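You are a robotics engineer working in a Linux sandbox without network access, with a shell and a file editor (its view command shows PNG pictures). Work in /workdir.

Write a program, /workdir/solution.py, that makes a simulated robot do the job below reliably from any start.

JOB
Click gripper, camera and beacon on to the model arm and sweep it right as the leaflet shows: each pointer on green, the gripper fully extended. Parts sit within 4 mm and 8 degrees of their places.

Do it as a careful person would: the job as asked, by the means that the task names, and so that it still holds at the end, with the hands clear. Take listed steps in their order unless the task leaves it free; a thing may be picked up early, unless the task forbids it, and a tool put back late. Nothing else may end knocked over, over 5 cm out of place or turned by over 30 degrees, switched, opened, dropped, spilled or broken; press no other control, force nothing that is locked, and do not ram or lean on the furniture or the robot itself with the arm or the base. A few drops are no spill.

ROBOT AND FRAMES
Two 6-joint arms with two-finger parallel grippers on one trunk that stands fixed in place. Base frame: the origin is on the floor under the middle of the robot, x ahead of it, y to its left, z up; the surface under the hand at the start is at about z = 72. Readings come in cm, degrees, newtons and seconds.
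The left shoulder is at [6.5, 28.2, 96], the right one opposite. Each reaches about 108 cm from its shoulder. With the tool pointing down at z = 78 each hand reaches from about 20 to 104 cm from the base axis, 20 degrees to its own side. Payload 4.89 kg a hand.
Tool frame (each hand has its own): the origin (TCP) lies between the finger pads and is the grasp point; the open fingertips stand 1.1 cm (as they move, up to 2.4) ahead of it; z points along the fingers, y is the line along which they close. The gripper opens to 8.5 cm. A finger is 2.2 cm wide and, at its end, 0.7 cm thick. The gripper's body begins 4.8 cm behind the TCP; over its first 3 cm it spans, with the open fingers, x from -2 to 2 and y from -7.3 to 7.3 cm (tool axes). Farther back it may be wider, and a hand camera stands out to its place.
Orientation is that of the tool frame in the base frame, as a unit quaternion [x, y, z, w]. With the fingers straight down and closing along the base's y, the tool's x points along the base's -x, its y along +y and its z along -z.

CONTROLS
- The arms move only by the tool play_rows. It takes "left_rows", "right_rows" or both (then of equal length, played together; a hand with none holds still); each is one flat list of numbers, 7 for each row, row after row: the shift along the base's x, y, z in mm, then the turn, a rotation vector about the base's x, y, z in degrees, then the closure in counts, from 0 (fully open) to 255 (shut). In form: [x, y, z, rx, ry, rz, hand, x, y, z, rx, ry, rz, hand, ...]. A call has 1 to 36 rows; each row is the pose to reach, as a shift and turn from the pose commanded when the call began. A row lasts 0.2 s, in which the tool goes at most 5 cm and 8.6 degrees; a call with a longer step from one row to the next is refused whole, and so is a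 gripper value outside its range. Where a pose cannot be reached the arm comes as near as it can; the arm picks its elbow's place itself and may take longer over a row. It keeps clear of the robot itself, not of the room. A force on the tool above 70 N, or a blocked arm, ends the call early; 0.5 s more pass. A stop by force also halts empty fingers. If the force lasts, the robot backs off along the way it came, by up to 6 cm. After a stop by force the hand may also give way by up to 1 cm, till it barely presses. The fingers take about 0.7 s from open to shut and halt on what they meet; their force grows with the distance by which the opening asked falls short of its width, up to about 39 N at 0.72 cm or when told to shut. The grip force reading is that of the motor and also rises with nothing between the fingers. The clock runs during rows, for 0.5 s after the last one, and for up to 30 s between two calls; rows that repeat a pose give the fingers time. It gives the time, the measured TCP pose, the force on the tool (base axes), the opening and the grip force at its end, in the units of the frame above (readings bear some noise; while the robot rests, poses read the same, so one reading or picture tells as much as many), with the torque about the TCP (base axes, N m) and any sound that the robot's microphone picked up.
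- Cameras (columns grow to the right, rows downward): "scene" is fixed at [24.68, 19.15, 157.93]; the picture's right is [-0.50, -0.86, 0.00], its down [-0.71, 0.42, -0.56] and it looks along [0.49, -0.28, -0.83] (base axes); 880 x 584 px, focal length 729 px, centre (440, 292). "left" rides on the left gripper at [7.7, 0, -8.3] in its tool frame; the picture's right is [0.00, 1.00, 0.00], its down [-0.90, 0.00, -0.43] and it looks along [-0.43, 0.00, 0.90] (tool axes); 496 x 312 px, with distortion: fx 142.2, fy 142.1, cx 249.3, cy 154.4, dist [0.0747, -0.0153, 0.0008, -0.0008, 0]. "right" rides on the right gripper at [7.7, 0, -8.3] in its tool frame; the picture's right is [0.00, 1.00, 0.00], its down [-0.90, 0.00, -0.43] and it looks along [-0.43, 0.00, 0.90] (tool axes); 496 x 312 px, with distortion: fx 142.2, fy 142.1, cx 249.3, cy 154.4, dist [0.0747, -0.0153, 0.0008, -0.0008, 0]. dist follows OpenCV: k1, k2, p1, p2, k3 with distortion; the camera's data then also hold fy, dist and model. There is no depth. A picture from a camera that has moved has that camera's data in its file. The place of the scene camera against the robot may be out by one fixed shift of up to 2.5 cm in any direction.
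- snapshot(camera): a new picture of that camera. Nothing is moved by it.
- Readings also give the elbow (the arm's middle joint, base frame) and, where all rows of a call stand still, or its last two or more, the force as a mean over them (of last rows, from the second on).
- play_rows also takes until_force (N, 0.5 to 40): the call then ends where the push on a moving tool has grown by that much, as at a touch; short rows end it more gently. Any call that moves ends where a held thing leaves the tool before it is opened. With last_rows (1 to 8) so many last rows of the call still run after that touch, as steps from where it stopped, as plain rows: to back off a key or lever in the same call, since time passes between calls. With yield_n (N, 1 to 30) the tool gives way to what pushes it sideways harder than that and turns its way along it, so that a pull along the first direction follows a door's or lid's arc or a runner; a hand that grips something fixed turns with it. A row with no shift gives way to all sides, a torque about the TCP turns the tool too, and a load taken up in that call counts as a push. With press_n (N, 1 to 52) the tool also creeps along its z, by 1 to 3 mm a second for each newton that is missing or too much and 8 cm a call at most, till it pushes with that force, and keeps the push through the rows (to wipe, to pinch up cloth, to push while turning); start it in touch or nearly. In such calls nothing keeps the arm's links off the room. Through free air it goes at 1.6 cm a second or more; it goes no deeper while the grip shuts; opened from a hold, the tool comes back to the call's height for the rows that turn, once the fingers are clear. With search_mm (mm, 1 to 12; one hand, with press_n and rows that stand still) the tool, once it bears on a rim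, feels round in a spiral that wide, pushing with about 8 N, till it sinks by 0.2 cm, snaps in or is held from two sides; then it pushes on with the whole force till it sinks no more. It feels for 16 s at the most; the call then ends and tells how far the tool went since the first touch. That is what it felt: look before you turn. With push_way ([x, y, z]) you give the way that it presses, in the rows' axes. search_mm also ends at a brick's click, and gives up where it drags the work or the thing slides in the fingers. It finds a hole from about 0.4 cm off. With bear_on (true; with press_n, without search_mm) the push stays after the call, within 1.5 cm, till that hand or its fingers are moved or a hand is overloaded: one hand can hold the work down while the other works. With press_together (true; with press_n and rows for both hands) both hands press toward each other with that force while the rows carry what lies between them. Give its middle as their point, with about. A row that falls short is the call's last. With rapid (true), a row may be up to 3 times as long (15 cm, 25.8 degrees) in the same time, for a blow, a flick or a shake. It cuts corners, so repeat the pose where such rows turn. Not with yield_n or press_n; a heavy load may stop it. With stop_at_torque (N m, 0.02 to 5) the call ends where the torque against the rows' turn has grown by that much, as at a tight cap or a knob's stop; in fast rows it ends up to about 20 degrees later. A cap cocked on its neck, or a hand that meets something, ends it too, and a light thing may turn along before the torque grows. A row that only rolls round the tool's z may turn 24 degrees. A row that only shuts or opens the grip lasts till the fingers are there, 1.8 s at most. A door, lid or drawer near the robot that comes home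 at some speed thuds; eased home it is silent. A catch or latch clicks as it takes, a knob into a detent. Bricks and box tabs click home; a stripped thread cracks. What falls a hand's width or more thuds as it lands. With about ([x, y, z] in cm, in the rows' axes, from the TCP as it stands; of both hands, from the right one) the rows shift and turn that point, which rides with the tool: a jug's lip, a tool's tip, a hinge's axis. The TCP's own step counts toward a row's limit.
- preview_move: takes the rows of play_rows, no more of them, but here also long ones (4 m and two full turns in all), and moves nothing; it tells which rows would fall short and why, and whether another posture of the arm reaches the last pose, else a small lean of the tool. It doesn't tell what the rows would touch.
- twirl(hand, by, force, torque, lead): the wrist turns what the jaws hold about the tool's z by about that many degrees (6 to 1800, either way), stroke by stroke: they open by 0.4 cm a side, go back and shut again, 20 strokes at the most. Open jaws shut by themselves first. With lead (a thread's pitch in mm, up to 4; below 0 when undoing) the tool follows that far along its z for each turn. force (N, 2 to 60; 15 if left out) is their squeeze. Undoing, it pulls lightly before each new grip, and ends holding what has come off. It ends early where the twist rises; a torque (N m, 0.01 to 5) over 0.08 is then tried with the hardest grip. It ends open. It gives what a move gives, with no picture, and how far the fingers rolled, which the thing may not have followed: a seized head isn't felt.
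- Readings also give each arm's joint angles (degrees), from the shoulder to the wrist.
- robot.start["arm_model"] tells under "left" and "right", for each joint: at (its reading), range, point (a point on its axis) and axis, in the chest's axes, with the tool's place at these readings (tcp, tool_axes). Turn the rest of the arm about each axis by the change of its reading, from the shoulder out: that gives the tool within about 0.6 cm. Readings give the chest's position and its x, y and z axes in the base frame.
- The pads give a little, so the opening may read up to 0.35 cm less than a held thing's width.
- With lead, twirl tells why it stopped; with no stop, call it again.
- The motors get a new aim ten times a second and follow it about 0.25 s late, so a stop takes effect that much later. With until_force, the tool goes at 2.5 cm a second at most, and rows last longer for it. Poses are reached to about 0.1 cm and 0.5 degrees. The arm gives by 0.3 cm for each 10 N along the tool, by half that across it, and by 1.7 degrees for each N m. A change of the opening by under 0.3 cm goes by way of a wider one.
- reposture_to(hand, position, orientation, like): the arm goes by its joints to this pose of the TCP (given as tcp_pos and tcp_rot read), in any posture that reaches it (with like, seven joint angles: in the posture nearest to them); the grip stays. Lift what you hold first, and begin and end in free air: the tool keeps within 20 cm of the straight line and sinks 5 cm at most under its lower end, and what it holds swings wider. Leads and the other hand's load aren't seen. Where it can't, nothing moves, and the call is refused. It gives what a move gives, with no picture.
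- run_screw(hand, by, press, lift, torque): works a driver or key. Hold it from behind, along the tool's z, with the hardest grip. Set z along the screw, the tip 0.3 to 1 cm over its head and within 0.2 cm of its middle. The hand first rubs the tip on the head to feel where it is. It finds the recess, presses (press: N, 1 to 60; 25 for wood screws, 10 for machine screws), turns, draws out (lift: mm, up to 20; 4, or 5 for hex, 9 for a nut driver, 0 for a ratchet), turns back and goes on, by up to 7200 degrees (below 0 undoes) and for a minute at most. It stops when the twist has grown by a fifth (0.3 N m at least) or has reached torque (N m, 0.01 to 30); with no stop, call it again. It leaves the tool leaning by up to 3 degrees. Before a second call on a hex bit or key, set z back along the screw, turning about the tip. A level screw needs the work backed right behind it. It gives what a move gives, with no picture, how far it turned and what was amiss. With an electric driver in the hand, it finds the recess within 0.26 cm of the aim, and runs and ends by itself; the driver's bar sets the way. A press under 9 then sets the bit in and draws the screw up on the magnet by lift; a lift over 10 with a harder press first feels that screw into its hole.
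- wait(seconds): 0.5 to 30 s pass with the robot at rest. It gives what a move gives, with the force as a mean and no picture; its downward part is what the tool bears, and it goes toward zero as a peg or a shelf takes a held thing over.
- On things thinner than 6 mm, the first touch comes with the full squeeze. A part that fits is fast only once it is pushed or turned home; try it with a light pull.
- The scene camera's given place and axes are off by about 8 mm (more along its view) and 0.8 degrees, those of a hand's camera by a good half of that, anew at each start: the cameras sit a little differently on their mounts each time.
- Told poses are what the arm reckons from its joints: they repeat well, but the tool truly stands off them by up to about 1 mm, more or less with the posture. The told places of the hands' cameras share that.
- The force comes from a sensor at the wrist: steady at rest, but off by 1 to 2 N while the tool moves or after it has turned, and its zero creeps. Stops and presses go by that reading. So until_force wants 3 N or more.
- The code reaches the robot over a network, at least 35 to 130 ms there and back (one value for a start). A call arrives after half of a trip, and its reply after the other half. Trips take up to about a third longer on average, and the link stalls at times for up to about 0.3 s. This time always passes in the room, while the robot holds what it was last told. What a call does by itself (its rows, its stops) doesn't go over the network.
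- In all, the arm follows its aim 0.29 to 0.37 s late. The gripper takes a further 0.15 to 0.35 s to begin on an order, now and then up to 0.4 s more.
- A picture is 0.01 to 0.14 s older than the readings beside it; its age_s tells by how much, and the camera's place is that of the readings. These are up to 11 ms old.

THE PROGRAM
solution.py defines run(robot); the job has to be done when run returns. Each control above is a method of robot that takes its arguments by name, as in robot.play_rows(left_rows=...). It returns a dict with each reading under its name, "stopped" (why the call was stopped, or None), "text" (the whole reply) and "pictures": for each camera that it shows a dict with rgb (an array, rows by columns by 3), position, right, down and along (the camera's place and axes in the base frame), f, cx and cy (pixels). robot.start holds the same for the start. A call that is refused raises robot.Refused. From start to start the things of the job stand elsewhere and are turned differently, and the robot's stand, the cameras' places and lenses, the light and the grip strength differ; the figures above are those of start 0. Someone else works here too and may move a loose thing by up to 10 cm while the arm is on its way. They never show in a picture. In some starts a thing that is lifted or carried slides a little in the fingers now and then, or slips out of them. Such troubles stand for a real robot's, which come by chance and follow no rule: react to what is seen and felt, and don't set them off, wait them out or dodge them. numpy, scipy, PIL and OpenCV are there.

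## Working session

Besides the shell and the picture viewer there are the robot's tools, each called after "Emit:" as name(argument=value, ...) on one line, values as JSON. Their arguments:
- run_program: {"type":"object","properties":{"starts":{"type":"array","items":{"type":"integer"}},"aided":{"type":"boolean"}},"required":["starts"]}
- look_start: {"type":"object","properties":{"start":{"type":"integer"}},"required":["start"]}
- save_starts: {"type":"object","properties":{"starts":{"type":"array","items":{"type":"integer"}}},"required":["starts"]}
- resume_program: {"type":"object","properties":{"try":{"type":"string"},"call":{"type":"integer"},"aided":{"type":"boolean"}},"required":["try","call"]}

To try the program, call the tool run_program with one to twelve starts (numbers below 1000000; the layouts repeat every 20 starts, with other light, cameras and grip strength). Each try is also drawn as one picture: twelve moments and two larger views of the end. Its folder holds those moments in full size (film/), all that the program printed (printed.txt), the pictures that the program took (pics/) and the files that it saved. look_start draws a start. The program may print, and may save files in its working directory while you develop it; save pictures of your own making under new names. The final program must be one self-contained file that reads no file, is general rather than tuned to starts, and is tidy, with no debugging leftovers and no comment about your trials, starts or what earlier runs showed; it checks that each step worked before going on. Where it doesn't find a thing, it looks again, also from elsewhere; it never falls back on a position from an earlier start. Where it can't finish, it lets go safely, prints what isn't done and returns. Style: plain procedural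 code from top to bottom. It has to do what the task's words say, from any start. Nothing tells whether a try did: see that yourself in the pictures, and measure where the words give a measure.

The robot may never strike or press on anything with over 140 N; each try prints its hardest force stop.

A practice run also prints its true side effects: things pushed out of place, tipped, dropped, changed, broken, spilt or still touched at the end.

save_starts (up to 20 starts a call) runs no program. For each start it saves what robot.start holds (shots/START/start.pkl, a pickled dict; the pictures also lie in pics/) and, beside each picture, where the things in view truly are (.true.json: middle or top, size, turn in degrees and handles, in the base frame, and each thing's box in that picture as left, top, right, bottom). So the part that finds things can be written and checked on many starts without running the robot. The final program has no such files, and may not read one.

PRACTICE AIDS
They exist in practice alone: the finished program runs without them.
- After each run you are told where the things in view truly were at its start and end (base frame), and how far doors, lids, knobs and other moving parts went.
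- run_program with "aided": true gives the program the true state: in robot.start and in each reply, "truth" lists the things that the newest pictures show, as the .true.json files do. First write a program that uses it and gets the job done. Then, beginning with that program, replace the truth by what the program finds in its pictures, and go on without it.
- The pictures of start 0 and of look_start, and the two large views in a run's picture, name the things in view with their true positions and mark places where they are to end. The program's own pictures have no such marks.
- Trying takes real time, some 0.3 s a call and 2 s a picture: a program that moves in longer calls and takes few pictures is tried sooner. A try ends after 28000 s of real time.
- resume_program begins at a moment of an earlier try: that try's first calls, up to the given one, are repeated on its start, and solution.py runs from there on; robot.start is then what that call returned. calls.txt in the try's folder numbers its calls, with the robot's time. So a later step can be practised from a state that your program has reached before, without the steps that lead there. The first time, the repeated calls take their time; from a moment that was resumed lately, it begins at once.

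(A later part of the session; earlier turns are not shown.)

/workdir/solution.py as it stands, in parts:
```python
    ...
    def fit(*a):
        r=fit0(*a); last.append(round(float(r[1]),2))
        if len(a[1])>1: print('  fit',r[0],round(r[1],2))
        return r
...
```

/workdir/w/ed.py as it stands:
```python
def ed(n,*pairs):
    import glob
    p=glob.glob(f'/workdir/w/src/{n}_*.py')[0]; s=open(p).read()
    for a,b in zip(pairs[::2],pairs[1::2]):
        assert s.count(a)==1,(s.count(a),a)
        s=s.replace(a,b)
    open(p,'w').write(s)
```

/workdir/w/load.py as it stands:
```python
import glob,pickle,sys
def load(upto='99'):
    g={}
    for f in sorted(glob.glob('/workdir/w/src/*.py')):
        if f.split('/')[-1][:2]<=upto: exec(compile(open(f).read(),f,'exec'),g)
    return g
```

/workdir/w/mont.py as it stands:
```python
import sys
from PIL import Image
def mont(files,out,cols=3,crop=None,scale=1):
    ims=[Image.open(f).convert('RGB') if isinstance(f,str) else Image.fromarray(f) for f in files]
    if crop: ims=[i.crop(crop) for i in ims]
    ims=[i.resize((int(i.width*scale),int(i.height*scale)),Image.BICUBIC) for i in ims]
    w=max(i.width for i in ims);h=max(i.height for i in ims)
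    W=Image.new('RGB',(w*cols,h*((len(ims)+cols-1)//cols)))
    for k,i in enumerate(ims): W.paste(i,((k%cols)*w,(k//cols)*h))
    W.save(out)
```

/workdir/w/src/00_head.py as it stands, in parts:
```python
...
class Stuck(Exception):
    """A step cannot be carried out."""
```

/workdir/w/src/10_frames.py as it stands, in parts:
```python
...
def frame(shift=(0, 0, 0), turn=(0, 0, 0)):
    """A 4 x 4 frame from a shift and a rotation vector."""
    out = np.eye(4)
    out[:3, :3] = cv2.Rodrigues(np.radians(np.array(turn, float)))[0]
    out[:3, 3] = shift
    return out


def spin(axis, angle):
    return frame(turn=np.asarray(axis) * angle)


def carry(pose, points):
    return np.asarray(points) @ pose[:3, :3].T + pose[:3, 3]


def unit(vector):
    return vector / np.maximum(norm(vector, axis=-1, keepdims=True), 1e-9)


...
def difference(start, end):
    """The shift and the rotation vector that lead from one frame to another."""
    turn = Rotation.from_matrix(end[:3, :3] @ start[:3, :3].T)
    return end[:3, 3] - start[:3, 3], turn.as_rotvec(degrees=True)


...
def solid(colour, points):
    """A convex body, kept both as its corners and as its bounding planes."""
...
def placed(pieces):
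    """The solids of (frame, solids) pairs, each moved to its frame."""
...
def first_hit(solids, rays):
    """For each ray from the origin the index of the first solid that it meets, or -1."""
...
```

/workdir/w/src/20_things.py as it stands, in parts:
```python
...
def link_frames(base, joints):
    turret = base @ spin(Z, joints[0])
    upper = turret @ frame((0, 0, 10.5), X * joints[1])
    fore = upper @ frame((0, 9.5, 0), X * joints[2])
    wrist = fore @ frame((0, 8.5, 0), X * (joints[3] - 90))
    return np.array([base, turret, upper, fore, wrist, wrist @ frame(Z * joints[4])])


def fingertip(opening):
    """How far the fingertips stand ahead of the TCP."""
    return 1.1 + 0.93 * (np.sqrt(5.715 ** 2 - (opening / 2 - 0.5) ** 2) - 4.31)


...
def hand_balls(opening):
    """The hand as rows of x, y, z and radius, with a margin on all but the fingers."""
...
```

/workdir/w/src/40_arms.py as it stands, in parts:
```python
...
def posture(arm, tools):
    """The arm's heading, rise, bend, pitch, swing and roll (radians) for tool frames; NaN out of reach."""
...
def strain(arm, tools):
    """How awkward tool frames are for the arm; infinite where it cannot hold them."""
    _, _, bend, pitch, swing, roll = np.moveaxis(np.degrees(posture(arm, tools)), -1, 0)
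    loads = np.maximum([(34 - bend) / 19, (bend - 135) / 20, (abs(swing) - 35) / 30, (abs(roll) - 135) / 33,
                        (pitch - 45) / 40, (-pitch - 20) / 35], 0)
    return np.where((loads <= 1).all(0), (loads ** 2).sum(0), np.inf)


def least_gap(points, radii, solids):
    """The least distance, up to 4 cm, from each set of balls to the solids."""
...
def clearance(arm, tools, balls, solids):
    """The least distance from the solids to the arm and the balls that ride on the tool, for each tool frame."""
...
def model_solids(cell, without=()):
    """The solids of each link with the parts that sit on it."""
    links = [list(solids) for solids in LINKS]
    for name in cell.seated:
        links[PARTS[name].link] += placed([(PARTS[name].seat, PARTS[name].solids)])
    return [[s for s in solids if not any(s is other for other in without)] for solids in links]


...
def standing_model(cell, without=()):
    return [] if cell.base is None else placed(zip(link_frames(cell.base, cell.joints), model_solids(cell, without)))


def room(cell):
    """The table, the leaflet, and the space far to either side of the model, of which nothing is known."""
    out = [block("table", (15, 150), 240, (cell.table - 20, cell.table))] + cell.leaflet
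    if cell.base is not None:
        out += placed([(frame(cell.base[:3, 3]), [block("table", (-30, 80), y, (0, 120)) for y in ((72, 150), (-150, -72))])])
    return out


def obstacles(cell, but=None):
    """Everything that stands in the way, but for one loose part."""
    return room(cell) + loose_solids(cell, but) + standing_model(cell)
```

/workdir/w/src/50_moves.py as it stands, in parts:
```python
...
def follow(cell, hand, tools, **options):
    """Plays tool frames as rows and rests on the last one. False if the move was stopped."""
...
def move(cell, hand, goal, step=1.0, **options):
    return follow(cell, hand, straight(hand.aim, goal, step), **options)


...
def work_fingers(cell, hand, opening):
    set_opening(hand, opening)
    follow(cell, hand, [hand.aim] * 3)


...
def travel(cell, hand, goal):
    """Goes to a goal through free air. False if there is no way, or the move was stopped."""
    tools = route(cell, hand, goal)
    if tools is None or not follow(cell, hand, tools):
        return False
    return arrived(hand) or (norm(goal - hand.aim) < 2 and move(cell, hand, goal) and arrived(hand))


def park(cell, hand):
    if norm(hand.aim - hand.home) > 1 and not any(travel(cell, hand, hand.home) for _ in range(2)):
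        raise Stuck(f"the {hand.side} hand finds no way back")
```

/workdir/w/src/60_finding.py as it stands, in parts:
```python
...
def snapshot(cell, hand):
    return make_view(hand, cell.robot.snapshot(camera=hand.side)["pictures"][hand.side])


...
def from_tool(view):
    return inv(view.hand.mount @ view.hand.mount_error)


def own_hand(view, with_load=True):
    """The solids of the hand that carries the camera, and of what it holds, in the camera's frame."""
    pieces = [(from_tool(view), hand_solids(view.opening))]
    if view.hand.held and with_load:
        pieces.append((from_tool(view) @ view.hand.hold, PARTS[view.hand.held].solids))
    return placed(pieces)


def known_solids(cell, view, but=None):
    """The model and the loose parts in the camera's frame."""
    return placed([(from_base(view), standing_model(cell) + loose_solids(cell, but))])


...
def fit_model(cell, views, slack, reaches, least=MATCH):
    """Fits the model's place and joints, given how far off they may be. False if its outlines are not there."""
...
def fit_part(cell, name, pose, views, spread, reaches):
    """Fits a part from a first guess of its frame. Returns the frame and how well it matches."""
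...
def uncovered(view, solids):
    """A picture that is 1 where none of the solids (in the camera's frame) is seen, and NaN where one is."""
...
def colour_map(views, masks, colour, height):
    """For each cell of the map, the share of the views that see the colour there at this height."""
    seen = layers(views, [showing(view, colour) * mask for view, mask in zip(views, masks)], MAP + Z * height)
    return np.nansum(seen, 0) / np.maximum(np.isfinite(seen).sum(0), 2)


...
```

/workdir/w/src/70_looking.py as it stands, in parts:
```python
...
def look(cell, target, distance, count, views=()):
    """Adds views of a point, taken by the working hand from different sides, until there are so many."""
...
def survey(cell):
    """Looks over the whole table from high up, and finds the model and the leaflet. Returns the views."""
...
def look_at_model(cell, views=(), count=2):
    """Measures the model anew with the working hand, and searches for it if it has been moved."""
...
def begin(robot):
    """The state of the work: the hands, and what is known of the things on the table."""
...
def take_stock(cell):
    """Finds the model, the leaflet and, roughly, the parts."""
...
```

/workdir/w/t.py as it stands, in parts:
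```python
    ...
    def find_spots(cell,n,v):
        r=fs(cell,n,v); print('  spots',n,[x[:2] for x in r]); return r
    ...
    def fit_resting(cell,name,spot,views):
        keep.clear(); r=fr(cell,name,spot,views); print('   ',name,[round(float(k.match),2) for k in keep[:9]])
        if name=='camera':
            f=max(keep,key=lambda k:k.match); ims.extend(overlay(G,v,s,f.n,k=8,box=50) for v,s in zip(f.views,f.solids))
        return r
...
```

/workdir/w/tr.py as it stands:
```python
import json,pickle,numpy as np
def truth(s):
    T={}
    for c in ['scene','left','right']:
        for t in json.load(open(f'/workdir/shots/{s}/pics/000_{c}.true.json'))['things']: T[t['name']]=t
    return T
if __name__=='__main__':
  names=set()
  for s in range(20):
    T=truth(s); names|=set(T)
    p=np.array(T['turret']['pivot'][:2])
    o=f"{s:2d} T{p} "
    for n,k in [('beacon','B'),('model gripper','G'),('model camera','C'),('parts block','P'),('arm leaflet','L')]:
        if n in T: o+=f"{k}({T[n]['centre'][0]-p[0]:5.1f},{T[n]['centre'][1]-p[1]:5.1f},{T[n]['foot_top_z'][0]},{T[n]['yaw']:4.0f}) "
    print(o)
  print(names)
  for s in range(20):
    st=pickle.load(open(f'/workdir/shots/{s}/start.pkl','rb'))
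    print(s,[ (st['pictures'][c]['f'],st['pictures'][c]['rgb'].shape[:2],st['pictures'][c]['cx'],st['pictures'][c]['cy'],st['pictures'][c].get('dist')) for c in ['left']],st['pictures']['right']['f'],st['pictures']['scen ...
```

View /workdir/w/a.png

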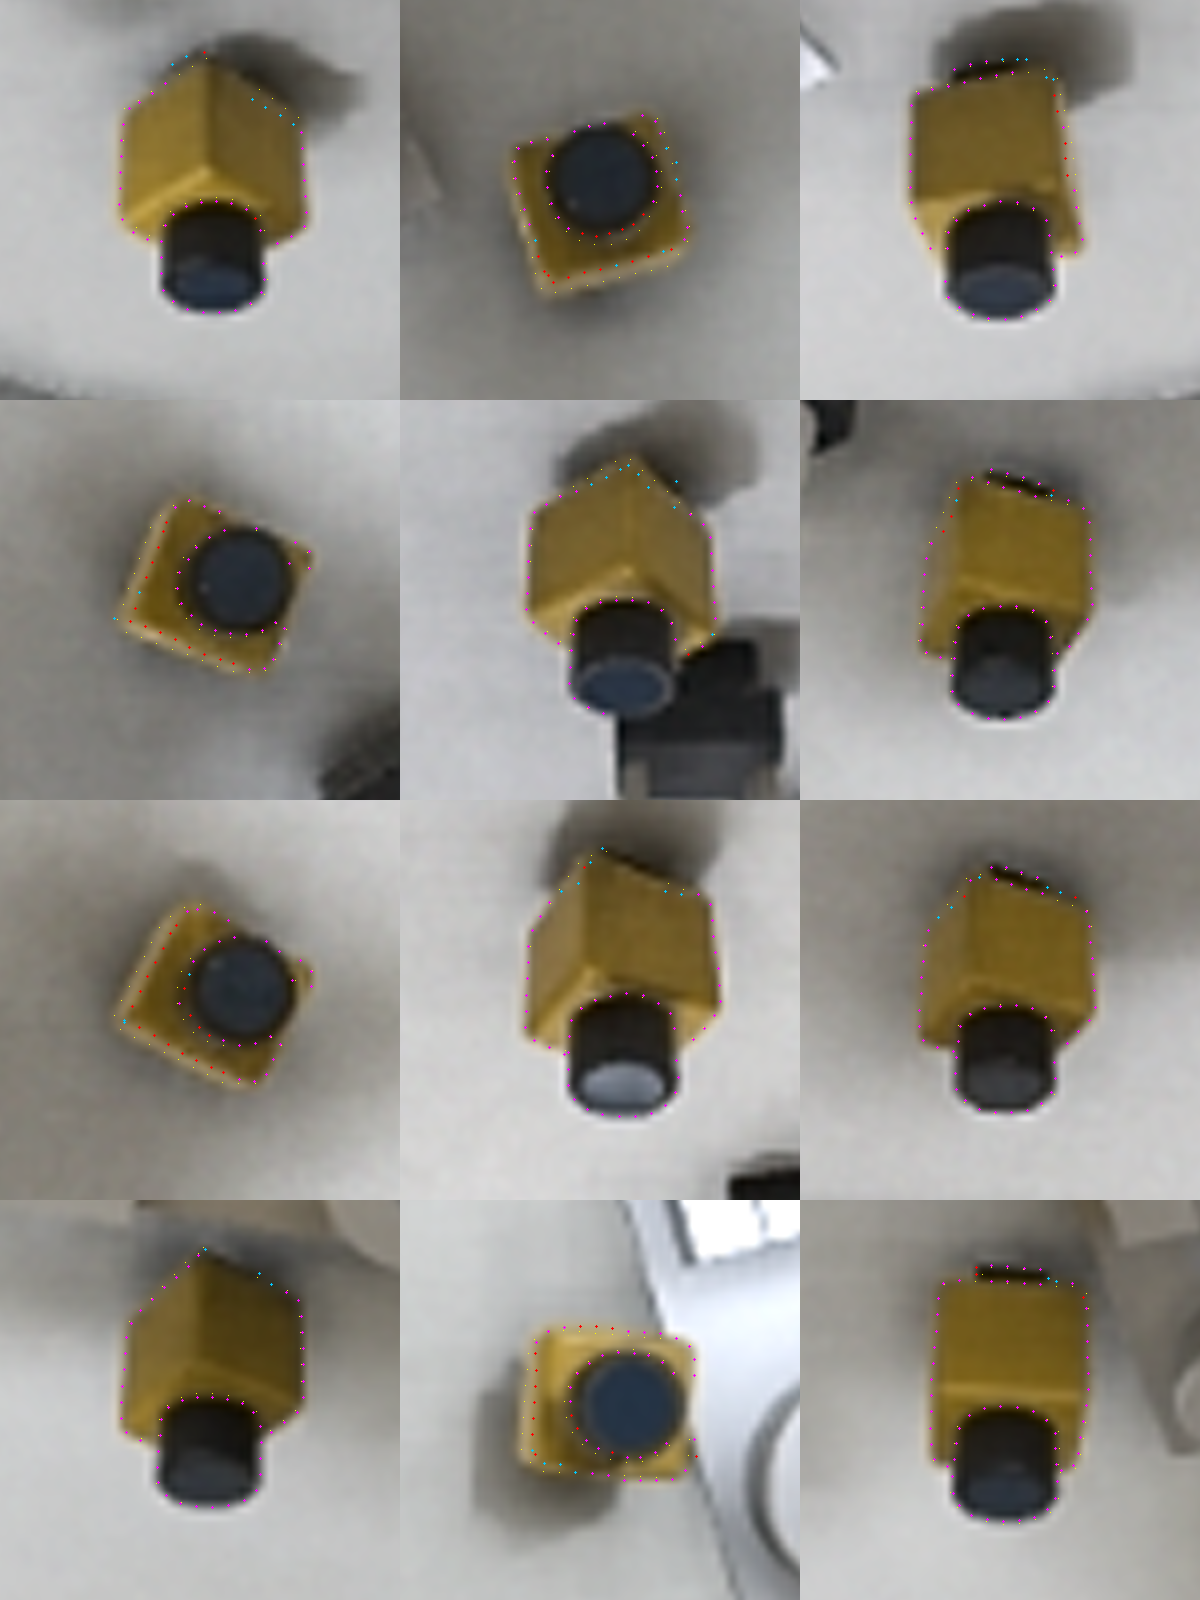

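```bash
cd /workdir/w; python - <<'E'
from ed import ed
ed(10,'''    """For each ray from the origin the index of the first solid that it meets, or -1."""
    rays = unit(rays)
    depth, index = np.full(len(rays), np.inf), np.full(len(rays), -1)
''','''    """For each ray from the origin the index of the first solid that it meets, or -1, and how squarely it does."""
    rays = unit(rays)
    depth, index, square = np.full(len(rays), np.inf), np.full(len(rays), -1), np.ones(len(rays))
''','''            enter = np.where(slope < 0, reach, -np.inf).max(1)
''','''            face = np.arange(len(near)), np.where(slope < 0, reach, -np.inf).argmax(1)
            enter = reach[face]
''','''            depth[near[hit]], index[near[hit]] = enter[hit], k
    return index''','''            depth[near[hit]], index[near[hit]], square[near[hit]] = enter[hit], k, -slope[face][hit]
    return index, square''')
ed(30,'''    hits = first_hit(solids, np.vstack([rays + outward * pixel * d for d in (-1.5, -0.4, 0.4, 1.5)])).reshape(4, -1)
''','''    hits, square = first_hit(solids, np.vstack([rays + outward * pixel * d for d in (-1.5, -0.4, 0.4, 1.5)]))
    hits, square = hits.reshape(4, -1), square.reshape(4, -1)
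''','''    keep = (hits[1] == owner) & (norm(step, axis=1) > 0.24)
''','''    keep = (hits[1] == owner) & (norm(step, axis=1) > 0.24) & (square[0] > 0.3) & (square[1] > 0.15)
''')
ed(60,'''np.ones(len(rays))]).reshape''','''np.ones(len(rays))])[0].reshape''',
'''    feet = np.array([hand.arm.foot for hand in cell.hands.values()])
    score[norm((MAP[:, :, None] - feet)[..., :2], axis=-1).min(-1) > 104] = 0
''','''    score *= np.exp(-(norm((MAP - cell.base[:3, 3])[..., :2], axis=-1) / 70) ** 4)
''')
ed(70,'''def look_at_part(cell, name, spot):
    """Measures a loose part that should be near a spot. False if it is not there."""
    for _ in range(3):
        views = look(cell, spot + Z * 2, 17, 3)
        found = find_spots(cell, name, views) if views else []
        for place in sorted(found, key=lambda place: norm(place - spot) > 3):
            pose = fit_resting(cell, name, place, views) if norm(place - spot) < 3 else None
            if pose is not None:
                cell.loose[name] = pose
                return True
        found = [place for place in found if 3 <= norm(place - spot) < 25]
        if not found:
            break
        spot = found[0]
    return False


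def locate(cell, name):
    """Measures a loose part where it was last seen, or else searches the table for it."""
    spots = [cell.loose[name][:3, 3] * [1, 1, 0] + Z * cell.table] if name in cell.loose else []
    for attempt in range(4):
        if attempt:
            cell.loose.pop(name, None)
            spots = find_spots(cell, name, survey(cell))
        if any(look_at_part(cell, name, spot) for spot in spots):
            return
    raise Stuck(f"the {name} is nowhere to be seen")
''','''def use_nearer(cell, point):
    """Changes hands if a point is far for the working hand and well nearer for the other one."""
    use(cell, min(cell.hands.values(), key=lambda hand: max(norm((point - hand.arm.foot)[:2]), 80) - 8 * (hand is cell.hand)))


def look_at_part(cell, name, guess):
    """Measures a loose part at a guessed frame, or near it. False if it is not there."""
    for _ in range(3):
        cell.loose[name], middle = guess, carry(guess, Z * PARTS[name].middle)
        use_nearer(cell, middle)
        views = look(cell, middle, 17, 3)
        if len(views) < 2:
            break
        pose, match = fit_part(cell, name, guess, views, (0.3, 0.3, 0.2, 1.5, 1.5, 5), (4, 3, 2, 1.5))
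        spots = {norm((spot - middle)[:2]): spot for spot in find_spots(cell, name, views)}
        if name not in cell.measured or match < GOOD_MATCH:
            pose = fit_resting(cell, name, spots[min(spots)], views) if min(spots, default=9) < 3 else None
        if pose is not None:
            cell.loose[name] = pose
            cell.measured.add(name)
            return True
        cell.measured.discard(name)
        guess = next((frame(spot) for away, spot in spots.items() if 3 <= away < 25), None)
        if guess is None:
            break
    del cell.loose[name]
    return False


def locate(cell, name):
    """Measures a loose part where it was last seen, or else searches the table for it."""
    if name in cell.loose and look_at_part(cell, name, cell.loose[name]):
        return
    for _ in range(3):
        if any(look_at_part(cell, name, frame(spot)) for spot in find_spots(cell, name, survey(cell))):
            return
    raise Stuck(f"the {name} is nowhere to be seen")
''','''seated=[], overview=[],''','''measured=set(), seated=[], overview=[],''')
ed(30,'0.25, 0.45, 0.7','0.25, 0.42, 0.55')
ed(60,'''def resting_poses(''','''def fit_hold(cell, hand, view):
    """Measures how the part lies between the pads, where it may have slid or swung. False if it is not made out."""
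    part = PARTS[hand.held]
    middle = frame(carry(hand.hold, Z * np.mean(part.band)))
    backdrop = own_hand(view, with_load=False) + known_solids(cell, view)

    def attempt(start, spread, reaches):
        def moved(change):
            return middle @ frame((change[0], 0, change[1]), Y * change[2]) @ inv(middle) @ start

        change, match = fit([view], [part.solids], lambda change, _: [from_tool(view) @ moved(change)], [backdrop], spread, reaches)
        return moved(change), match

    hold, match = attempt(hand.hold, (0.1, 0.1, 1.5), (3, 2, 1.5))
    down = hand.tool[2, :3] * [-1, 0, -1]
    for slid, swung in product((0, 0.4, 0.8), (0, -14, 14)):
        other = attempt(middle @ frame(down * slid, Y * swung) @ inv(middle) @ hand.hold, (0.25, 0.25, 7), (6, 4, 2, 1.5))
        if other[1] > match + 0.06:
            hold, match = other
    if match > ROUGH_MATCH:
        hand.hold = hold
    return match > ROUGH_MATCH


def resting_poses(''')
ed(20,'''symmetry=180, link=5''','''shifts=(0,), symmetry=180, link=5''','''symmetry=180, link=4''','''shifts=(-0.5, 0, 0.5), symmetry=180, link=4''','''symmetry=30, link=0''','''shifts=(0,), symmetry=30, link=0''',
'''FULLY_OPEN = 8.5
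''','''# The hand's widest opening, how much wider than a thing it opens, and from how far it closes in on it.
FULLY_OPEN, SPARE, STANDOFF = 8.5, 1.6, 5.0
''')
ed(40,'''def loose_solids(''','''def seat_of(cell, name):
    return link_frames(cell.base, cell.joints)[PARTS[name].link] @ PARTS[name].seat


def loose_solids(''')
E
cat > src/80_plans.py <<'E'
# ---------------------------------------------------------------- choosing grasps

def pinch(roll, pitch, height, depth, shift, width):
    """The tool frame that pinches a body lying along z at a height, with the fingertips so deep past its axis."""
    return frame(Z * height, Z * roll) @ spin(Y, 180 + pitch) @ frame((shift, 0, depth - fingertip(width)))


def covered(grasp, width, band):
    """How much of a band of the body's axis lies between the pads."""
    points = carry(inv(grasp), np.linspace(*band, 30)[:, None] * Z)
    return np.mean((abs(points[:, 0]) < 1.1) & (points[:, 2] < fingertip(width))) * (band[1] - band[0])


def backed(tools):
    """The frames on the way from each tool frame straight back to its standoff."""
    return tools[..., None, :, :] @ np.array([frame(-Z * back) for back in np.linspace(0, STANDOFF, 5)])


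def raised(tools, way):
    return np.array([frame(way * height) for height in (0, 1, 2.2, 3.5)]) @ tools[..., None, :, :]


def tightness(gaps, least):
    return 3 * max(0.7 - gaps.min(), 0) if gaps.min() > least else np.inf


def hand_costs(cell):
    return np.array([0.8 * (hand is not cell.hand) + 0.4 * (not hand.calibrated) for hand in cell.hands.values()])


def cheapest(cell, costs, extra):
    """The index of the least cost when an extra cost, which is slow to work out, is added; None if all are infinite.

    After failures the costs are shaken, so that another way is tried."""
    costs = costs + cell.random.uniform(0, 0.4 * cell.failures, costs.shape)
    best, least, patience = None, np.inf, 150
    for index in zip(*np.unravel_index(np.argsort(costs, axis=None), costs.shape)):
        patience -= best is not None
        if costs[index] >= least or patience < 0:
            break
        total = costs[index] + extra(*index)
        if total < least:
            best, least = index, total
    return best


@lru_cache(maxsize=None)
def part_grasps(name):
    """The part's grasps by roll and kind, and the cost of each kind."""
    part = PARTS[name]
    grasps, costs = [], []
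    for pitch, depth, shift in product((0, -8, 8, -16, 16, -25, 25, -35, 35, -47, 47, -60, 60), (0.1, 0.4, 0.8), part.shifts):
        sine, cosine = np.sin(np.radians(pitch)), np.cos(np.radians(pitch))
        height = part.band[0] + depth * cosine + 1.1 * abs(sine) - shift * sine
        rolls = [pinch(roll, pitch, height, depth, shift, width) for roll, width in part.widths.items()]
        bite = covered(rolls[0], part.widths[0], part.band)
        if bite > 0.5 and (abs(pitch) > 20 or depth == 0.4):
            grasps.append(rolls)
            costs.append((pitch / 40) ** 2 + abs(shift) + 0.6 * abs(depth - 0.8) - 1.2 * bite)
    return np.swapaxes(grasps, 0, 1), np.array(costs) - min(costs)


def plan_carry(cell, name, source, target):
    """A hand and a grasp that take a part from one frame and put it at another. None if there are none."""
    part, hands = PARTS[name], list(cell.hands.values())
    grasps, kind_costs = part_grasps(name)
    rolls, widths = np.array(list(part.widths.items())).T
    sites = [(source, Z), (target, target[:3, 2])]
    around = obstacles(cell, name)

    @lru_cache(maxsize=None)
    def site_cost(site, which, roll, kind):
        (pose, way), hand = sites[site], hands[which]
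        tool, solids = pose @ grasps[roll, kind], around + hand.neighbour
        opened = clearance(hand.arm, backed(tool), hand_balls(widths[roll] + SPARE), solids + placed([(pose, part.solids)]))
        return tightness(opened, 0.25) + tightness(clearance(hand.arm, raised(tool, way), hand_balls(widths[roll]), solids), 0.15)

    take, put = (np.array([strain(hand.arm, np.concatenate([backed(pose @ grasps), raised(pose @ grasps, way)], 2)).max(2)
                           for hand in hands]) for pose, way in sites)
    costs = take[:, :, None] + 1.5 * put[:, None] + kind_costs + hand_costs(cell)[:, None, None, None]
    costs[:, (rolls[:, None] - rolls) % part.symmetry != 0] = np.inf
    best = cheapest(cell, costs, lambda which, first, second, kind: site_cost(0, which, first, kind) + site_cost(1, which, second, kind))
    if best is None:
        return None
    which, first, second, kind = best
    return SimpleNamespace(hand=hands[which], grasp=grasps[first, kind], width=widths[first], target=target,
                           turn=spin(Z, rolls[second] - rolls[first]))


def free_spots(cell, name):
    """Spots of bare table between the arms with room to stand a part on, the best first."""
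    masks = [uncovered(view, own_hand(view, with_load=False)) for view in cell.overview]
    bare = cv2.erode(cv2.GaussianBlur(colour_map(cell.overview, masks, "plain", cell.table), (0, 0), 1.5), np.ones((17, 17)))
    points = MAP[::5, ::5] + Z * cell.table
    gaps = least_gap(points[:, :, None] + Z * 1.1, 3, standing_model(cell) + loose_solids(cell, name) + cell.leaflet)
    score = 6 * bare[::5, ::5] + np.minimum(gaps, 3.5) - norm(points[..., :2] - (62, 0), axis=-1) / 8
    score[(bare[::5, ::5] < 0.6) | (gaps < 1.5)] = -np.inf
    spots = []
    while len(spots) < 5 and np.isfinite(score.max()):
        spots.append(points[np.unravel_index(score.argmax(), score.shape)])
        score[norm(points - spots[-1], axis=-1) < 7] = -np.inf
    return spots


def plan_regrip(cell, name):
    """A plan to stand a part where, and turned so that, it can be taken again for its seat."""
    for spot, yaw in product(free_spots(cell, name), range(0, PARTS[name].symmetry, 30)):
        stand = frame(spot, Z * (yaw + cell.joints[0]))
        plan = plan_carry(cell, name, cell.loose[name], stand)
        if plan and plan_carry(cell, name, stand, seat_of(cell, name)):
            return plan
    raise Stuck(f"no hand can take the {name} to its seat")


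@lru_cache(maxsize=None)
def handle_of(joint):
    """What is pinched to move a joint: the link, the solid, its width, the grasps in the link's frame and their costs."""
    if joint in ("wrist", "slide"):
        kinds = product((90, 270), range(-90, 91, 15), (4.3,), (0.5, 0.9), (-0.7, 0, 0.7))
        grasps = [pinch(*kind, 2.38) for kind in kinds]
        bites = np.array([covered(grasp, 2.38, (3.8, 4.8)) for grasp in grasps])
        return 5, COLLAR, 2.38, np.array(grasps), np.where(bites > 0.65, 3 * (1 - bites), np.inf)
    link, tube, width, middle = (3, FOREARM_TUBE, 2.13, 4.35) if joint == "elbow" else (2, UPPER_TUBE, 2.3, 4.85)
    kinds = np.array(list(product(range(0, 360, 15), (55, 72, 90, 108, 125, -55, -72, -90, -108, -125), (-0.7, 0, 0.7))))
    grasps = [spin(X, -90) @ pinch(roll, pitch, middle + along, 1.0, 0, width) for roll, pitch, along in kinds]
    return link, tube, width, np.array(grasps), ((abs(kinds[:, 1]) - 90) / 45) ** 2 + 0.2 * abs(kinds[:, 2] - 0.3)


def with_joint(cell, index, value):
    """The cell as it would be with one joint of the model moved."""
    return SimpleNamespace(**{**vars(cell), "joints": np.where(np.arange(5) == index, value, cell.joints)})


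def plan_stroke(cell, joint):
    """A hand and a grasp that move a joint to its goal, or else part of the way."""
    index, hands = JOINTS.index(joint), list(cell.hands.values())
    link, handle, width, grasps, grasp_costs = handle_of(joint)
    ways = [np.linspace(cell.joints[index], cell.joints[index] + share * (GOAL - cell.joints)[index], 6) for share in (1, 0.55, 0.35)]
    stages = [[with_joint(cell, index, value) for value in way] for way in ways]
    frames = np.array([[link_frames(cell.base, stage.joints) for stage in way] for way in stages])
    tools = frames[:, None, :, link] @ grasps[:, None]
    links = model_solids(cell, (handle, BARREL if handle is COLLAR else None))
    still = room(cell) + loose_solids(cell) + placed(zip(frames[0, 0, :index + 1], links))
    moving = placed(zip(frames[0, 0, index + 1:], links[index + 1:]))
    first, lasts = obstacles(cell), [obstacles(way[-1]) for way in stages]

    def extra(which, way, grasp):
        arm, path, other = hands[which].arm, tools[way, grasp], hands[which].neighbour
        return (tightness(clearance(arm, path, hand_balls(width), still + other), 0.25)
                + tightness(clearance(arm, path[:1], hand_balls(width), moving), 0.05 if handle is COLLAR else 0.25)
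                + tightness(clearance(arm, backed(path[0]), hand_balls(width + SPARE), first + other), 0.3)
                + tightness(clearance(arm, backed(path[-1]), hand_balls(width + SPARE), lasts[way] + other), 0.3))

    every = np.concatenate([tools, backed(tools[:, :, 0]), backed(tools[:, :, -1])], 2)
    costs = np.array([strain(hand.arm, every).max(2) for hand in hands]) + grasp_costs
    best = cheapest(cell, costs + hand_costs(cell)[:, None, None] + np.array([0, 2.0, 4.0])[:, None], extra)
    if best is None:
        raise Stuck(f"no hand can get at the {joint}")
    return SimpleNamespace(hand=hands[best[0]], link=link, width=width, grasp=grasps[best[2]], end=ways[best[1]][-1])


E
cat > src/90_steps.py <<'E'
# ---------------------------------------------------------------- clicking parts on

def let_go(cell, hand):
    """Opens the fingers a little and draws the hand straight back."""
    work_fingers(cell, hand, min(max(hand.opening, 2) + SPARE, FULLY_OPEN))
    hand.held = None
    move(cell, hand, hand.aim @ frame(-Z * STANDOFF), 0.8)


def holding(cell, hand):
    """Whether the part is still between the fingers; if it is not, it is taken to lie somewhere below."""
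    if hand.held and hand.opening < 1.2:
        cell.loose[hand.held] = frame((hand.tool @ hand.hold)[:3, 3] * [1, 1, 0] + Z * cell.table)
        cell.measured.discard(hand.held)
        hand.held = None
    return hand.held is not None


def still_there(cell, name):
    """Checks and refines a loose part's frame in one more picture."""
    pose, match = fit_part(cell, name, cell.loose[name], [snapshot(cell, cell.hand)], (0.1, 0.1, 0.05, 0.5, 0.5, 2), (3, 2, 1.5))
    if match > ROUGH_MATCH:
        cell.loose[name] = pose
    return match > ROUGH_MATCH


def pick_up(cell, name, plan):
    """Takes a part and lifts it. False if it was not where it had been, or was not caught as planned."""
    hand, part = plan.hand, PARTS[name]
    work_fingers(cell, hand, plan.width + SPARE)
    if not (travel(cell, hand, cell.loose[name] @ plan.grasp @ frame(-Z * STANDOFF)) and still_there(cell, name)):
        return False
    standoff = hand.aim
    if move(cell, hand, cell.loose[name] @ plan.grasp, 0.5, until_force=6) and still_there(cell, name):
        work_fingers(cell, hand, 0)
        if part.symmetry > 90 and abs(hand.opening - part.widths[0] - part.widths[90] + plan.width - 0.03) < 0.1:
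            cell.loose[name] = cell.loose[name] @ spin(Z, 90)
        elif -0.2 < hand.opening - plan.width < 0.3:
            off = (inv(hand.tool) @ cell.loose.pop(name) - inv(plan.grasp)) @ np.r_[Z * part.middle, 1]
            hand.held, hand.hold = name, frame(off[:3] * [1, 0, 1]) @ inv(plan.grasp)
            move(cell, hand, frame(Z * 3.5) @ hand.aim, 0.5)
            return holding(cell, hand)
        work_fingers(cell, hand, plan.width + SPARE)
    move(cell, hand, standoff, 0.8)
    return False


def bring_over(cell, hand, place, height):
    """Carries the held part to a height over a place, given as a function, and measures its hold there."""
    for _ in range(3):
        if holding(cell, hand) and travel(cell, hand, place() @ frame(Z * height) @ inv(hand.hold)) and holding(cell, hand):
            view = snapshot(cell, hand)
            return view if fit_hold(cell, hand, view) else None
    holding(cell, hand)
    return None


def within_reach(cell, hand, pose):
    """Whether the hand can put the part down at a frame as it now holds it, and open there."""
    tool, solids = pose @ inv(hand.hold), obstacles(cell)
    return (np.isfinite(strain(hand.arm, raised(tool, pose[:3, 2]))).all()
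            and clearance(hand.arm, backed(tool), hand_balls(round(hand.opening + SPARE, 1)), solids).min() > 0.1)


def set_down(cell, hand, pose):
    """Stands the held part on the table. False if it is still held."""
    name = hand.held
    if within_reach(cell, hand, pose) and travel(cell, hand, frame(Z * 3.5) @ pose @ inv(hand.hold)) and holding(cell, hand):
        fit_hold(cell, hand, snapshot(cell, hand))
        move(cell, hand, frame(-Z * 0.1) @ pose @ inv(hand.hold), 0.3, until_force=5)
        if holding(cell, hand):
            cell.loose[name] = hand.tool @ hand.hold
            let_go(cell, hand)
    return not holding(cell, hand)


def put_away(cell, hand):
    """Stands whatever the hand holds on a free spot of the table."""
    if holding(cell, hand):
        for spot, yaw in product(free_spots(cell, hand.held), range(0, 360, 30)):
            if set_down(cell, hand, frame(spot, Z * yaw)):
                return
        raise Stuck(f"there is no room to put the {hand.held} down")


def push_home(cell, hand, home, way):
    """Pushes the part along its seat's axis, never far ahead of where it has got. True once it is home."""
    short, stalls = np.inf, 0
    while stalls < 2 and holding(cell, hand):
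        before, short = short, dot(hand.tool[:3, 3] - home[:3, 3], way)
        stalls += before - short < 0.06
        if short < -0.5 or not move(cell, hand, frame(way * (short - 0.35 - 0.1 * stalls)) @ home, 0.12):
            break
        if "snap" in str(cell.reply.get("heard")):
            return True
    return holding(cell, hand) and short < 0.25


def insert(cell, hand, turn):
    """Lines the held part up with its seat by sight and pushes it on. False if it does not go on."""
    name, depth = hand.held, PARTS[hand.held].depth

    def place():
        return seat_of(cell, name) @ turn

    view = bring_over(cell, hand, place, depth + 2.5)
    if view and not fit_model(cell, [view], 0.1, (4, 3, 2, 1.5), ROUGH_MATCH):
        look_at_model(cell)
        view = bring_over(cell, hand, place, depth + 2.5)
    if not view or not within_reach(cell, hand, place()):
        return False
    for nudge in ((0, 0), (0, 0), (0.18, 0), (-0.18, 0), (0, 0.18), (0, -0.18)):
        move(cell, hand, place() @ frame(Z * (depth + 0.45)) @ inv(hand.hold), 0.4)
        if not holding(cell, hand):
            return False
        view = snapshot(cell, hand)
        if not (fit_hold(cell, hand, view) and fit_model(cell, [view], 0.06, (3, 2, 1.5), ROUGH_MATCH)):
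            break
        home, way = place() @ frame((*nudge, 0)) @ inv(hand.hold), place()[:3, 2]
        move(cell, hand, frame(way * (depth + 0.2)) @ home, 0.2)
        if push_home(cell, hand, home, way):
            return True
        move(cell, hand, frame(way * (depth + 0.45)) @ home, 0.3)
    move(cell, hand, frame(place()[:3, 2] * 2) @ hand.aim, 0.5)
    return False


def check_seat(cell, name, views):
    """Measures a part on its seat, and books it as seated or as loose."""
    cell.seated = [other for other in cell.seated if other != name]
    seat = seat_of(cell, name)
    pose, match = fit_part(cell, name, seat, views, (0.2, 0.2, 0.3, 4, 4, 4), (4, 3, 2, 1.5))
    shift, turn = difference(seat, pose)
    if match > ROUGH_MATCH and norm(shift) < 0.3 and norm(turn) < 7:
        cell.seated.append(name)
    else:
        cell.loose[name] = pose if match > MATCH else frame(seat[:3, 3] * [1, 1, 0] + Z * cell.table)


def click_on(cell, name):
    for cell.failures in range(8):
        locate(cell, name)
        direct = plan_carry(cell, name, cell.loose[name], seat_of(cell, name))
        plan = direct or plan_regrip(cell, name)
        use(cell, plan.hand)
        if not pick_up(cell, name, plan):
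            continue
        if not direct:
            set_down(cell, plan.hand, plan.target @ plan.turn)
        elif insert(cell, plan.hand, plan.turn):
            let_go(cell, plan.hand)
            cell.seated.append(name)
            views = look(cell, carry(seat_of(cell, name), Z * 1.5), 16, 3, [snapshot(cell, plan.hand)])
            check_seat(cell, name, look_at_model(cell, views))
            if name in cell.seated:
                return
        put_away(cell, plan.hand)
    raise Stuck(f"the {name} does not click on")


def part_order(cell):
    """The parts as listed, unless the gripper would bar the way to the camera's seat."""
    after, seat = SimpleNamespace(**{**vars(cell), "seated": ["gripper"]}), seat_of(cell, "camera")
    return list(PARTS) if plan_carry(after, "camera", seat, seat) else ["camera", "gripper", "beacon"]


# ---------------------------------------------------------------- setting joints

def joint_is_set(cell, joint):
    return (abs(cell.joints - GOAL) < TOLERANCE)[JOINTS.index(joint)]


def stroke(cell, joint, plan):
    """Pinches a link and leads it along its joint's path, for as long as it follows easily."""
    hand, index = plan.hand, JOINTS.index(joint)

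    def tool_at(value):
        return link_frames(cell.base, with_joint(cell, index, value).joints)[plan.link] @ plan.grasp

    work_fingers(cell, hand, plan.width + SPARE)
    if not (travel(cell, hand, tool_at(cell.joints[index]) @ frame(-Z * STANDOFF))
            and fit_model(cell, [snapshot(cell, hand)], 0.08, (3, 2, 1.5), ROUGH_MATCH)):
        return
    standoff = hand.aim
    if not move(cell, hand, tool_at(cell.joints[index]), 0.5, until_force=6):
        move(cell, hand, standoff, 0.8)
        return
    at_rest = hand.force
    work_fingers(cell, hand, plan.width - 0.4)
    step, end = (0.15, plan.end + 0.15) if joint == "slide" else (2.0, plan.end)
    values = np.linspace(cell.joints[index], end, int(abs(end - cell.joints[index]) / step) + 2)[1:]
    for stretch in np.array_split(values, len(values) // 9 + 1):
        if abs(hand.opening - plan.width) > 0.35 or norm(hand.force - at_rest) > 25:
            break
        if not follow(cell, hand, [tool_at(value) for value in stretch]):
            break
        cell.joints = with_joint(cell, index, stretch[-1]).joints
    let_go(cell, hand)


def set_joint(cell, joint):
    for attempt in range(6):
        if joint_is_set(cell, joint):
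            return
        cell.failures = max(attempt - 1, 0)
        plan = plan_stroke(cell, joint)
        use(cell, plan.hand)
        stroke(cell, joint, plan)
        look_at_model(cell, count=3)
    if not joint_is_set(cell, joint):
        raise Stuck(f"the {joint} does not come to its mark")


# ---------------------------------------------------------------- the job

def inspect(cell):
    """Measures every joint and every seated part anew."""
    for name in list(cell.seated):
        views = look(cell, carry(seat_of(cell, name), Z * 1.5), 17, 2)
        check_seat(cell, name, look_at_model(cell, views))
    look_at_model(cell, count=4)


def undone(cell):
    return ([f"the {name} is not clicked on" for name in PARTS if name not in cell.seated]
            + [f"the {joint} is not set" for joint in LEAFLET_ORDER if not joint_is_set(cell, joint)])


def work(cell):
    take_stock(cell)
    order = part_order(cell)
    for _ in range(3):
        for name in order:
            if name not in cell.seated:
                click_on(cell, name)
        for joint in LEAFLET_ORDER:
            set_joint(cell, joint)
        inspect(cell)
        if not undone(cell):
            return


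def clear_hands(cell):
    for hand in cell.hands.values():
        put_away(cell, hand)
        park(cell, hand)


def run(robot):
    cell = begin(robot)
    for stage in (work, clear_hands):
        try:
            stage(cell)
        except (Stuck, robot.Refused) as trouble:
            print("Stopped:", trouble)
    print("Not done: " + "; ".join(undone(cell)) if undone(cell) else "Done.")
E
python - <<'E'
from ed import ed
ed(70,'measured=set(), seated=[], overview=[],','measured=set(), seated=[], overview=[], failures=0,')
E
grep -h -A3 "arm leaflet" /workdir/w/truth.txt | head -5; ls /workdir/shots/1/pics
```

```text
     arm leaflet {'centre': [96.9, 9.8, 85.3], 'size': [42.0, 19.3, 26.5], 'yaw': -75.0, 'tilt': 0, 'foot_top_z': [72.0, 98.5]}
1 L [51.34, 39.71, 102.84] R [67.85, -13.11, 98.54] cam [ 56.21  59.73 158.17] 757.0 [-0.0, -0.01, 96.01]
     beacon {'centre': [76.1, 21.6, 73.9], 'size': [2.3, 2.3, 3.8], 'yaw': 85.0, 'tilt': 0, 'foot_top_z': [72.0, 75.8]}
     model gripper {'centre': [63.3, 12.9, 74.2], 'size': [2.2, 3.0, 4.4], 'yaw': 27.0, 'tilt': 0, 'foot_top_z': [72.0, 76.4]}
--
000_left.json
000_left.png
000_left.true.json
000_right.json
000_right.png
000_right.true.json
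000_scene.json
000_scene.png
000_scene.true.json
```

```bash
cd /workdir/w; cat > plan_test.py <<'E'
from rp import *
import pickle,time,sys
from tr import truth
g=load('99'); G=SimpleNamespace(**g)
LEAF={17:(96.9,17.1,-75),19:(102.2,-.8,-102),4:(98.9,11,-73),6:(111.1,28,-90)}
def setup(s):
    st=pickle.load(open(f'/workdir/shots/{s}/start.pkl','rb')); T=truth(s)
    cell=G.begin(SimpleNamespace(start=st)); p=T['turret']['pivot']; cell.base=G.frame((p[0],p[1],72))
    L=LEAF.get(s) or ((*T['arm leaflet']['centre'][:2],T['arm leaflet']['yaw']) if 'arm leaflet' in T else (p[0]+26,p[1]+24,-90))
    pose=G.frame((L[0],L[1],72),G.Z*(L[2]+90))@G.frame((-9.65,0,0))
    side = [(-0.8, 0, 0), G.LEAFLET_TOP + (-0.4, 0, 0.8), G.LEAFLET_TOP + (7, 0, 0.8), (20.5, 0, 0)]
    cell.leaflet=[G.solid('white',G.carry(pose,[c+G.Y*e for c in side for e in(-24,24)]))]
    for n,k in zip(G.PARTS,['model gripper','model camera','beacon']):
        cell.loose[n]=G.frame(T[k]['centre'][:2]+[72],G.Z*T[k]['yaw'])
    if s==17: cell.loose['beacon']=G.frame((69.01,14.87,73.19),G.Z*30)@G.spin(G.Y,91)
    cell.hands['left'].calibrated=True
    return cell
def desc(h,t):
    a=np.degrees(G.posture(h.arm,t)); return f"b{a[2]:.0f}/p{a[3]:.0f}/s{a[4]:.0f}/r{a[5]:.0f}"
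if __name__=='__main__':
  g['free_spots']=lambda cell,name:[np.array([cell.base[0,3]-16,y,72]) for y in(0,-8,8)]
  for s in map(int,sys.argv[1:]):
    cell=setup(s); t=time.time(); order=G.part_order(cell); o=f'{s} '
    for n in order:
        for k in range(2):
            pl=G.plan_carry(cell,n,cell.loose[n],G.seat_of(cell,n)); d=pl is not None
            try: pl=pl or G.plan_regrip(cell,n)
            except G.Stuck as e: o+=str(e); break
            cell.hand=pl.hand; pl.hand.calibrated=True
            o+=f"| {n[0]}{'' if d else '*'} {pl.hand.side[0]} w{pl.width} tilt{np.degrees(np.arccos(-pl.grasp[2,2])):.0f} {desc(pl.hand,pl.target@pl.turn@pl.grasp)} "
            if d: del cell.loose[n]; cell.seated.append(n); break
            cell.loose[n]=pl.target@pl.turn
    o+=f' {time.time()-t:.1f}s\n   '; t=time.time()
    for j in G.LEAFLET_ORDER:
        while not G.joint_is_set(cell,j):
            try: pl=G.plan_stroke(cell,j)
            except G.Stuck as e: o+=str(e); cell.joints=G.with_joint(cell,G.JOINTS.index(j),G.GOAL[G.JOINTS.index(j)]).joints; break
            cell.hand=pl.hand; pl.hand.calibrated=True
            z=(G.link_frames(cell.base,cell.joints)[pl.link]@pl.grasp)[:3,2]
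            cell.joints=G.with_joint(cell,G.JOINTS.index(j),pl.end).joints
            o+=f"| {j[:2]}>{pl.end:.0f} {pl.hand.side[0]} {np.round(z,1)} "
    print(o,f'{time.time()-t:.1f}s',flush=True)
E
export OPENBLAS_NUM_THREADS=1; (python plan_test.py 0 1 2 3 4 5 6 7 8 9 > o1.txt 2>&1 & python plan_test.py 10 11 12 13 14 15 16 17 18 19 > o2.txt 2>&1; wait); cat o1.txt o2.txt
```

```text
0 | g l w2.96 tilt8 b36/p7/s-4/r26 | c r w2.17 tilt8 b26/p7/s4/r-26 | b r w2.13 tilt8 b94/p8/s-2/r18  8.5s
   | tu>0 r [-0.2  0.2 -1. ] | el>45 r [ 0.7  0.  -0.7] | wr>45 r [-0.   0.5 -0.9] | sh>105 r [ 0.8 -0.3 -0.5] | sl>3 r [-0.   0.9 -0.5]  4.0s
1 | g l w2.96 tilt0 b60/p0/s-0/r34 | c l w2.17 tilt8 b52/p-5/s-6/r128 | b l w2.13 tilt8 b99/p7/s3/r-22  2.2s
   | tu>0 l [ 0.4 -0.4 -0.9] | el>45 l [ 0.9 -0.  -0.5] | wr>45 l [-0.   0.3 -1. ] | sh>105 r [ 0.8 -0.3 -0.5] | sl>3 r [-0.   0.9 -0.5]  3.8s
2 | c l w2.17 tilt25 b36/p12/s22/r-60 | g l w2.15 tilt47 b48/p21/s43/r-61 | b l w2.13 tilt8 b76/p7/s3/r-23  4.3s
   | tu>0 l [ 0.5 -0.5 -0.7] | el>45 l [ 0.9 -0.  -0.5] | wr>45 l [-0.   0.3 -1. ] | sh>105 r [ 0.8 -0.3 -0.5] | sl>3 r [-0.   0.9 -0.5]  3.0s
3 | g l w2.96 tilt8 b36/p7/s-4/r26 | c r w2.17 tilt8 b26/p7/s4/r-26 | b r w2.13 tilt8 b94/p8/s-2/r18  10.3s
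   | tu>0 r [-0.2  0.2 -1. ] | el>45 r [ 0.7  0.  -0.7] | wr>45 r [-0.   0.5 -0.9] | sh>105 r [ 0.8 -0.3 -0.5] | sl>3 r [-0.   0.9 -0.5]  2.7s
4 | g l w2.96 tilt8 b36/p7/s-4/r26 | c r w2.17 tilt8 b26/p7/s4/r-26 | b r w2.13 tilt8 b94/p8/s-2/r18  8.2s
   | tu>0 r [-0.2  0.2 -1. ] | el>45 r [ 0.7  0.  -0.7] | wr>45 r [-0.   0.5 -0.9] | sh>105 r [ 0.8 -0.3 -0.5] | sl>3 r [-0.   0.9 -0.5]  3.6s
5 | c l w2.17 tilt25 b36/p12/s22/r-60 | g l w2.15 tilt25 b38/p12/s22/r-62 | b l w2.13 tilt8 b76/p7/s3/r-23  3.8s
   | tu>0 l [ 0.5 -0.5 -0.7] | el>45 l [ 0.9 -0.  -0.5] | wr>45 l [-0.   0.3 -1. ] | sh>105 r [ 0.8 -0.3 -0.5] | sl>3 r [-0.   0.9 -0.5]  2.2s
6 | c l w2.17 tilt25 b36/p12/s22/r120 | g l w2.15 tilt25 b38/p12/s22/r-62 | b l w2.13 tilt8 b76/p7/s3/r-23  3.2s
   | tu>0 l [ 0.4 -0.4 -0.9] | el>45 l [ 0.9 -0.  -0.5] | wr>45 l [-0.   0.3 -1. ] | sh>105 r [ 0.8 -0.3 -0.5] | sl>3 r [-0.   0.9 -0.5]  2.3s
7 | g l w2.15 tilt25 b37/p6/s24/r-75 | c r w2.17 tilt0 b43/p0/s0/r-27 | b r w2.13 tilt8 b107/p8/s-2/r15  4.5s
   | tu>0 r [ 0.  0. -1.] | el>45 r [ 0.7 -0.  -0.7] | wr>45 r [-0.   0.3 -1. ] | sh>105 r [ 0.8 -0.3 -0.5] | sl>3 r [-0.   0.9 -0.5]  2.6s
8 | g l w2.96 tilt8 b45/p7/s-4/r29 | c l w2.17 tilt8 b33/p4/s7/r118 | b l w2.13 tilt8 b79/p7/s4/r-28  4.7s
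   | tu>0 l [ 0.5 -0.5 -0.7] | el>45 l [ 1.  -0.  -0.3] | wr>45 l [-0.   0.3 -1. ] | sh>105 r [ 0.8 -0.3 -0.5] | sl>3 r [-0.   0.9 -0.5]  4.0s
9 | g l w2.96 tilt8 b36/p7/s-4/r26 | c r w2.17 tilt8 b26/p7/s4/r-26 | b r w2.13 tilt16 b100/p15/s-5/r18  9.6s
   | tu>0 r [-0.2  0.2 -1. ] | el>45 r [ 0.7  0.  -0.7] | wr>45 r [-0.   0.5 -0.9] | sh>105 r [ 0.8 -0.3 -0.5] | sl>3 r [-0.   0.9 -0.5]  3.4s
10 | c l w2.17 tilt25 b36/p12/s22/r120 | g l w2.15 tilt25 b38/p12/s22/r-62 | b l w2.13 tilt8 b76/p7/s3/r-23  5.0s
   | tu>0 l [ 0.5 -0.5 -0.7] | el>45 l [ 0.9 -0.  -0.5] | wr>45 l [-0.   0.3 -1. ] | sh>105 r [ 0.8 -0.3 -0.5] | sl>3 r [-0.   0.9 -0.5]  3.0s
11 | g l w2.96 tilt16 b41/p15/s-6/r23 | c r w2.17 tilt8 b37/p7/s4/r-29 | b r w2.13 tilt8 b99/p8/s-2/r13  6.2s
   | tu>0 r [-0.2  0.2 -1. ] | el>45 r [ 0.7  0.  -0.7] | wr>45 r [-0.   0.5 -0.9] | sh>105 r [ 0.8 -0.3 -0.5] | sl>3 r [-0.   0.9 -0.5]  3.5s
12 | g l w2.96 tilt0 b45/p0/s-0/r35 | c l w2.17 tilt8 b33/p-5/s-6/r129 | b l w2.13 tilt8 b91/p7/s3/r-20  2.3s
   | tu>0 l [ 0.4 -0.4 -0.9] | el>45 l [ 0.9 -0.  -0.5] | wr>45 l [-0.   0.5 -0.9] | sh>105 r [ 0.8 -0.3 -0.5] | sl>3 r [-0.   0.9 -0.5]  3.0s
13 | g l w2.96 tilt8 b40/p6/s-5/r36 | c l w2.17 tilt8 b28/p5/s7/r125 | b l w2.13 tilt8 b82/p8/s3/r-19  5.3s
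   | tu>0 l [ 0.4 -0.4 -0.9] | el>45 l [ 0.9 -0.  -0.5] | wr>45 l [-0.   0.5 -0.9] | sh>105 r [ 0.8 -0.3 -0.5] | sl>3 r [-0.   0.9 -0.5]  3.3s
14 | g l w2.96 tilt0 b38/p0/s-0/r31 | c l w2.17 tilt0 b36/p0/s0/r-57 | b l w2.13 tilt8 b85/p7/s3/r-24  3.4s
   | tu>0 l [ 0.4 -0.4 -0.9] | el>45 l [ 0.9 -0.  -0.5] | wr>45 l [-0.   0.3 -1. ] | sh>105 r [ 0.8 -0.3 -0.5] | sl>3 r [-0.   0.9 -0.5]  3.0s
15 | g l w2.96 tilt0 b38/p0/s-0/r24 | c l w2.17 tilt0 b38/p-0/s-0/r116 | b l w2.13 tilt8 b80/p7/s4/r-33  3.3s
   | tu>0 l [ 0.4 -0.4 -0.9] | el>45 l [ 1.  -0.  -0.3] | wr>45 l [-0.   0.3 -1. ] | sh>105 r [ 0.8 -0.3 -0.5] | sl>3 r [-0.   0.9 -0.5]  4.5s
16 | c l w2.17 tilt25 b36/p12/s22/r120 | g l w2.15 tilt25 b38/p12/s22/r-62 | b l w2.13 tilt8 b76/p7/s3/r-23  4.4s
   | tu>0 l [ 0.5 -0.5 -0.7] | el>45 l [ 0.9 -0.  -0.5] | wr>45 l [-0.   0.3 -1. ] | sh>105 r [ 0.8 -0.3 -0.5] | sl>3 r [-0.   0.9 -0.5]  3.4s
17 | g l w2.96 tilt25 b60/p22/s-12/r26 | c r w2.17 tilt8 b26/p7/s4/r-26 | b l w2.13 tilt60 b98/p53/s-35/r-157  10.6s
   | tu>0 l [ 0.5 -0.5 -0.7] | el>45 l [ 1.  -0.  -0.3] | wr>45 l [-0.   0.3 -1. ] | sh>105 r [ 0.8 -0.3 -0.5] | sl>3 r [-0.   0.9 -0.5]  3.6s
18 | g l w2.96 tilt0 b38/p0/s-0/r31 | c* l w2.17 tilt16 b94/p-6/s-15/r114 | c l w2.17 tilt0 b36/p-0/s-0/r123 | b l w2.13 tilt8 b85/p7/s3/r-24  7.9s
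   | tu>0 l [ 0.4 -0.4 -0.9] | el>45 l [ 0.9 -0.  -0.5] | wr>45 l [-0.   0.3 -1. ] | sh>105 r [ 0.8 -0.3 -0.5] | sl>3 r [-0.   0.9 -0.5]  3.5s
19 | g l w2.96 tilt35 b42/p33/s-14/r20 | c r w2.17 tilt8 b23/p7/s4/r-33 | b r w2.13 tilt8 b94/p8/s-1/r8  6.8s
   | tu>0 r [ 0.4 -0.4 -0.9] | el>45 r [ 0.7 -0.  -0.7] | wr>45 r [-0.   0.5 -0.9] | sh>105 r [ 0.8 -0.3 -0.5] | sl>3 r [-0.   0.9 -0.5]  3.3s
```

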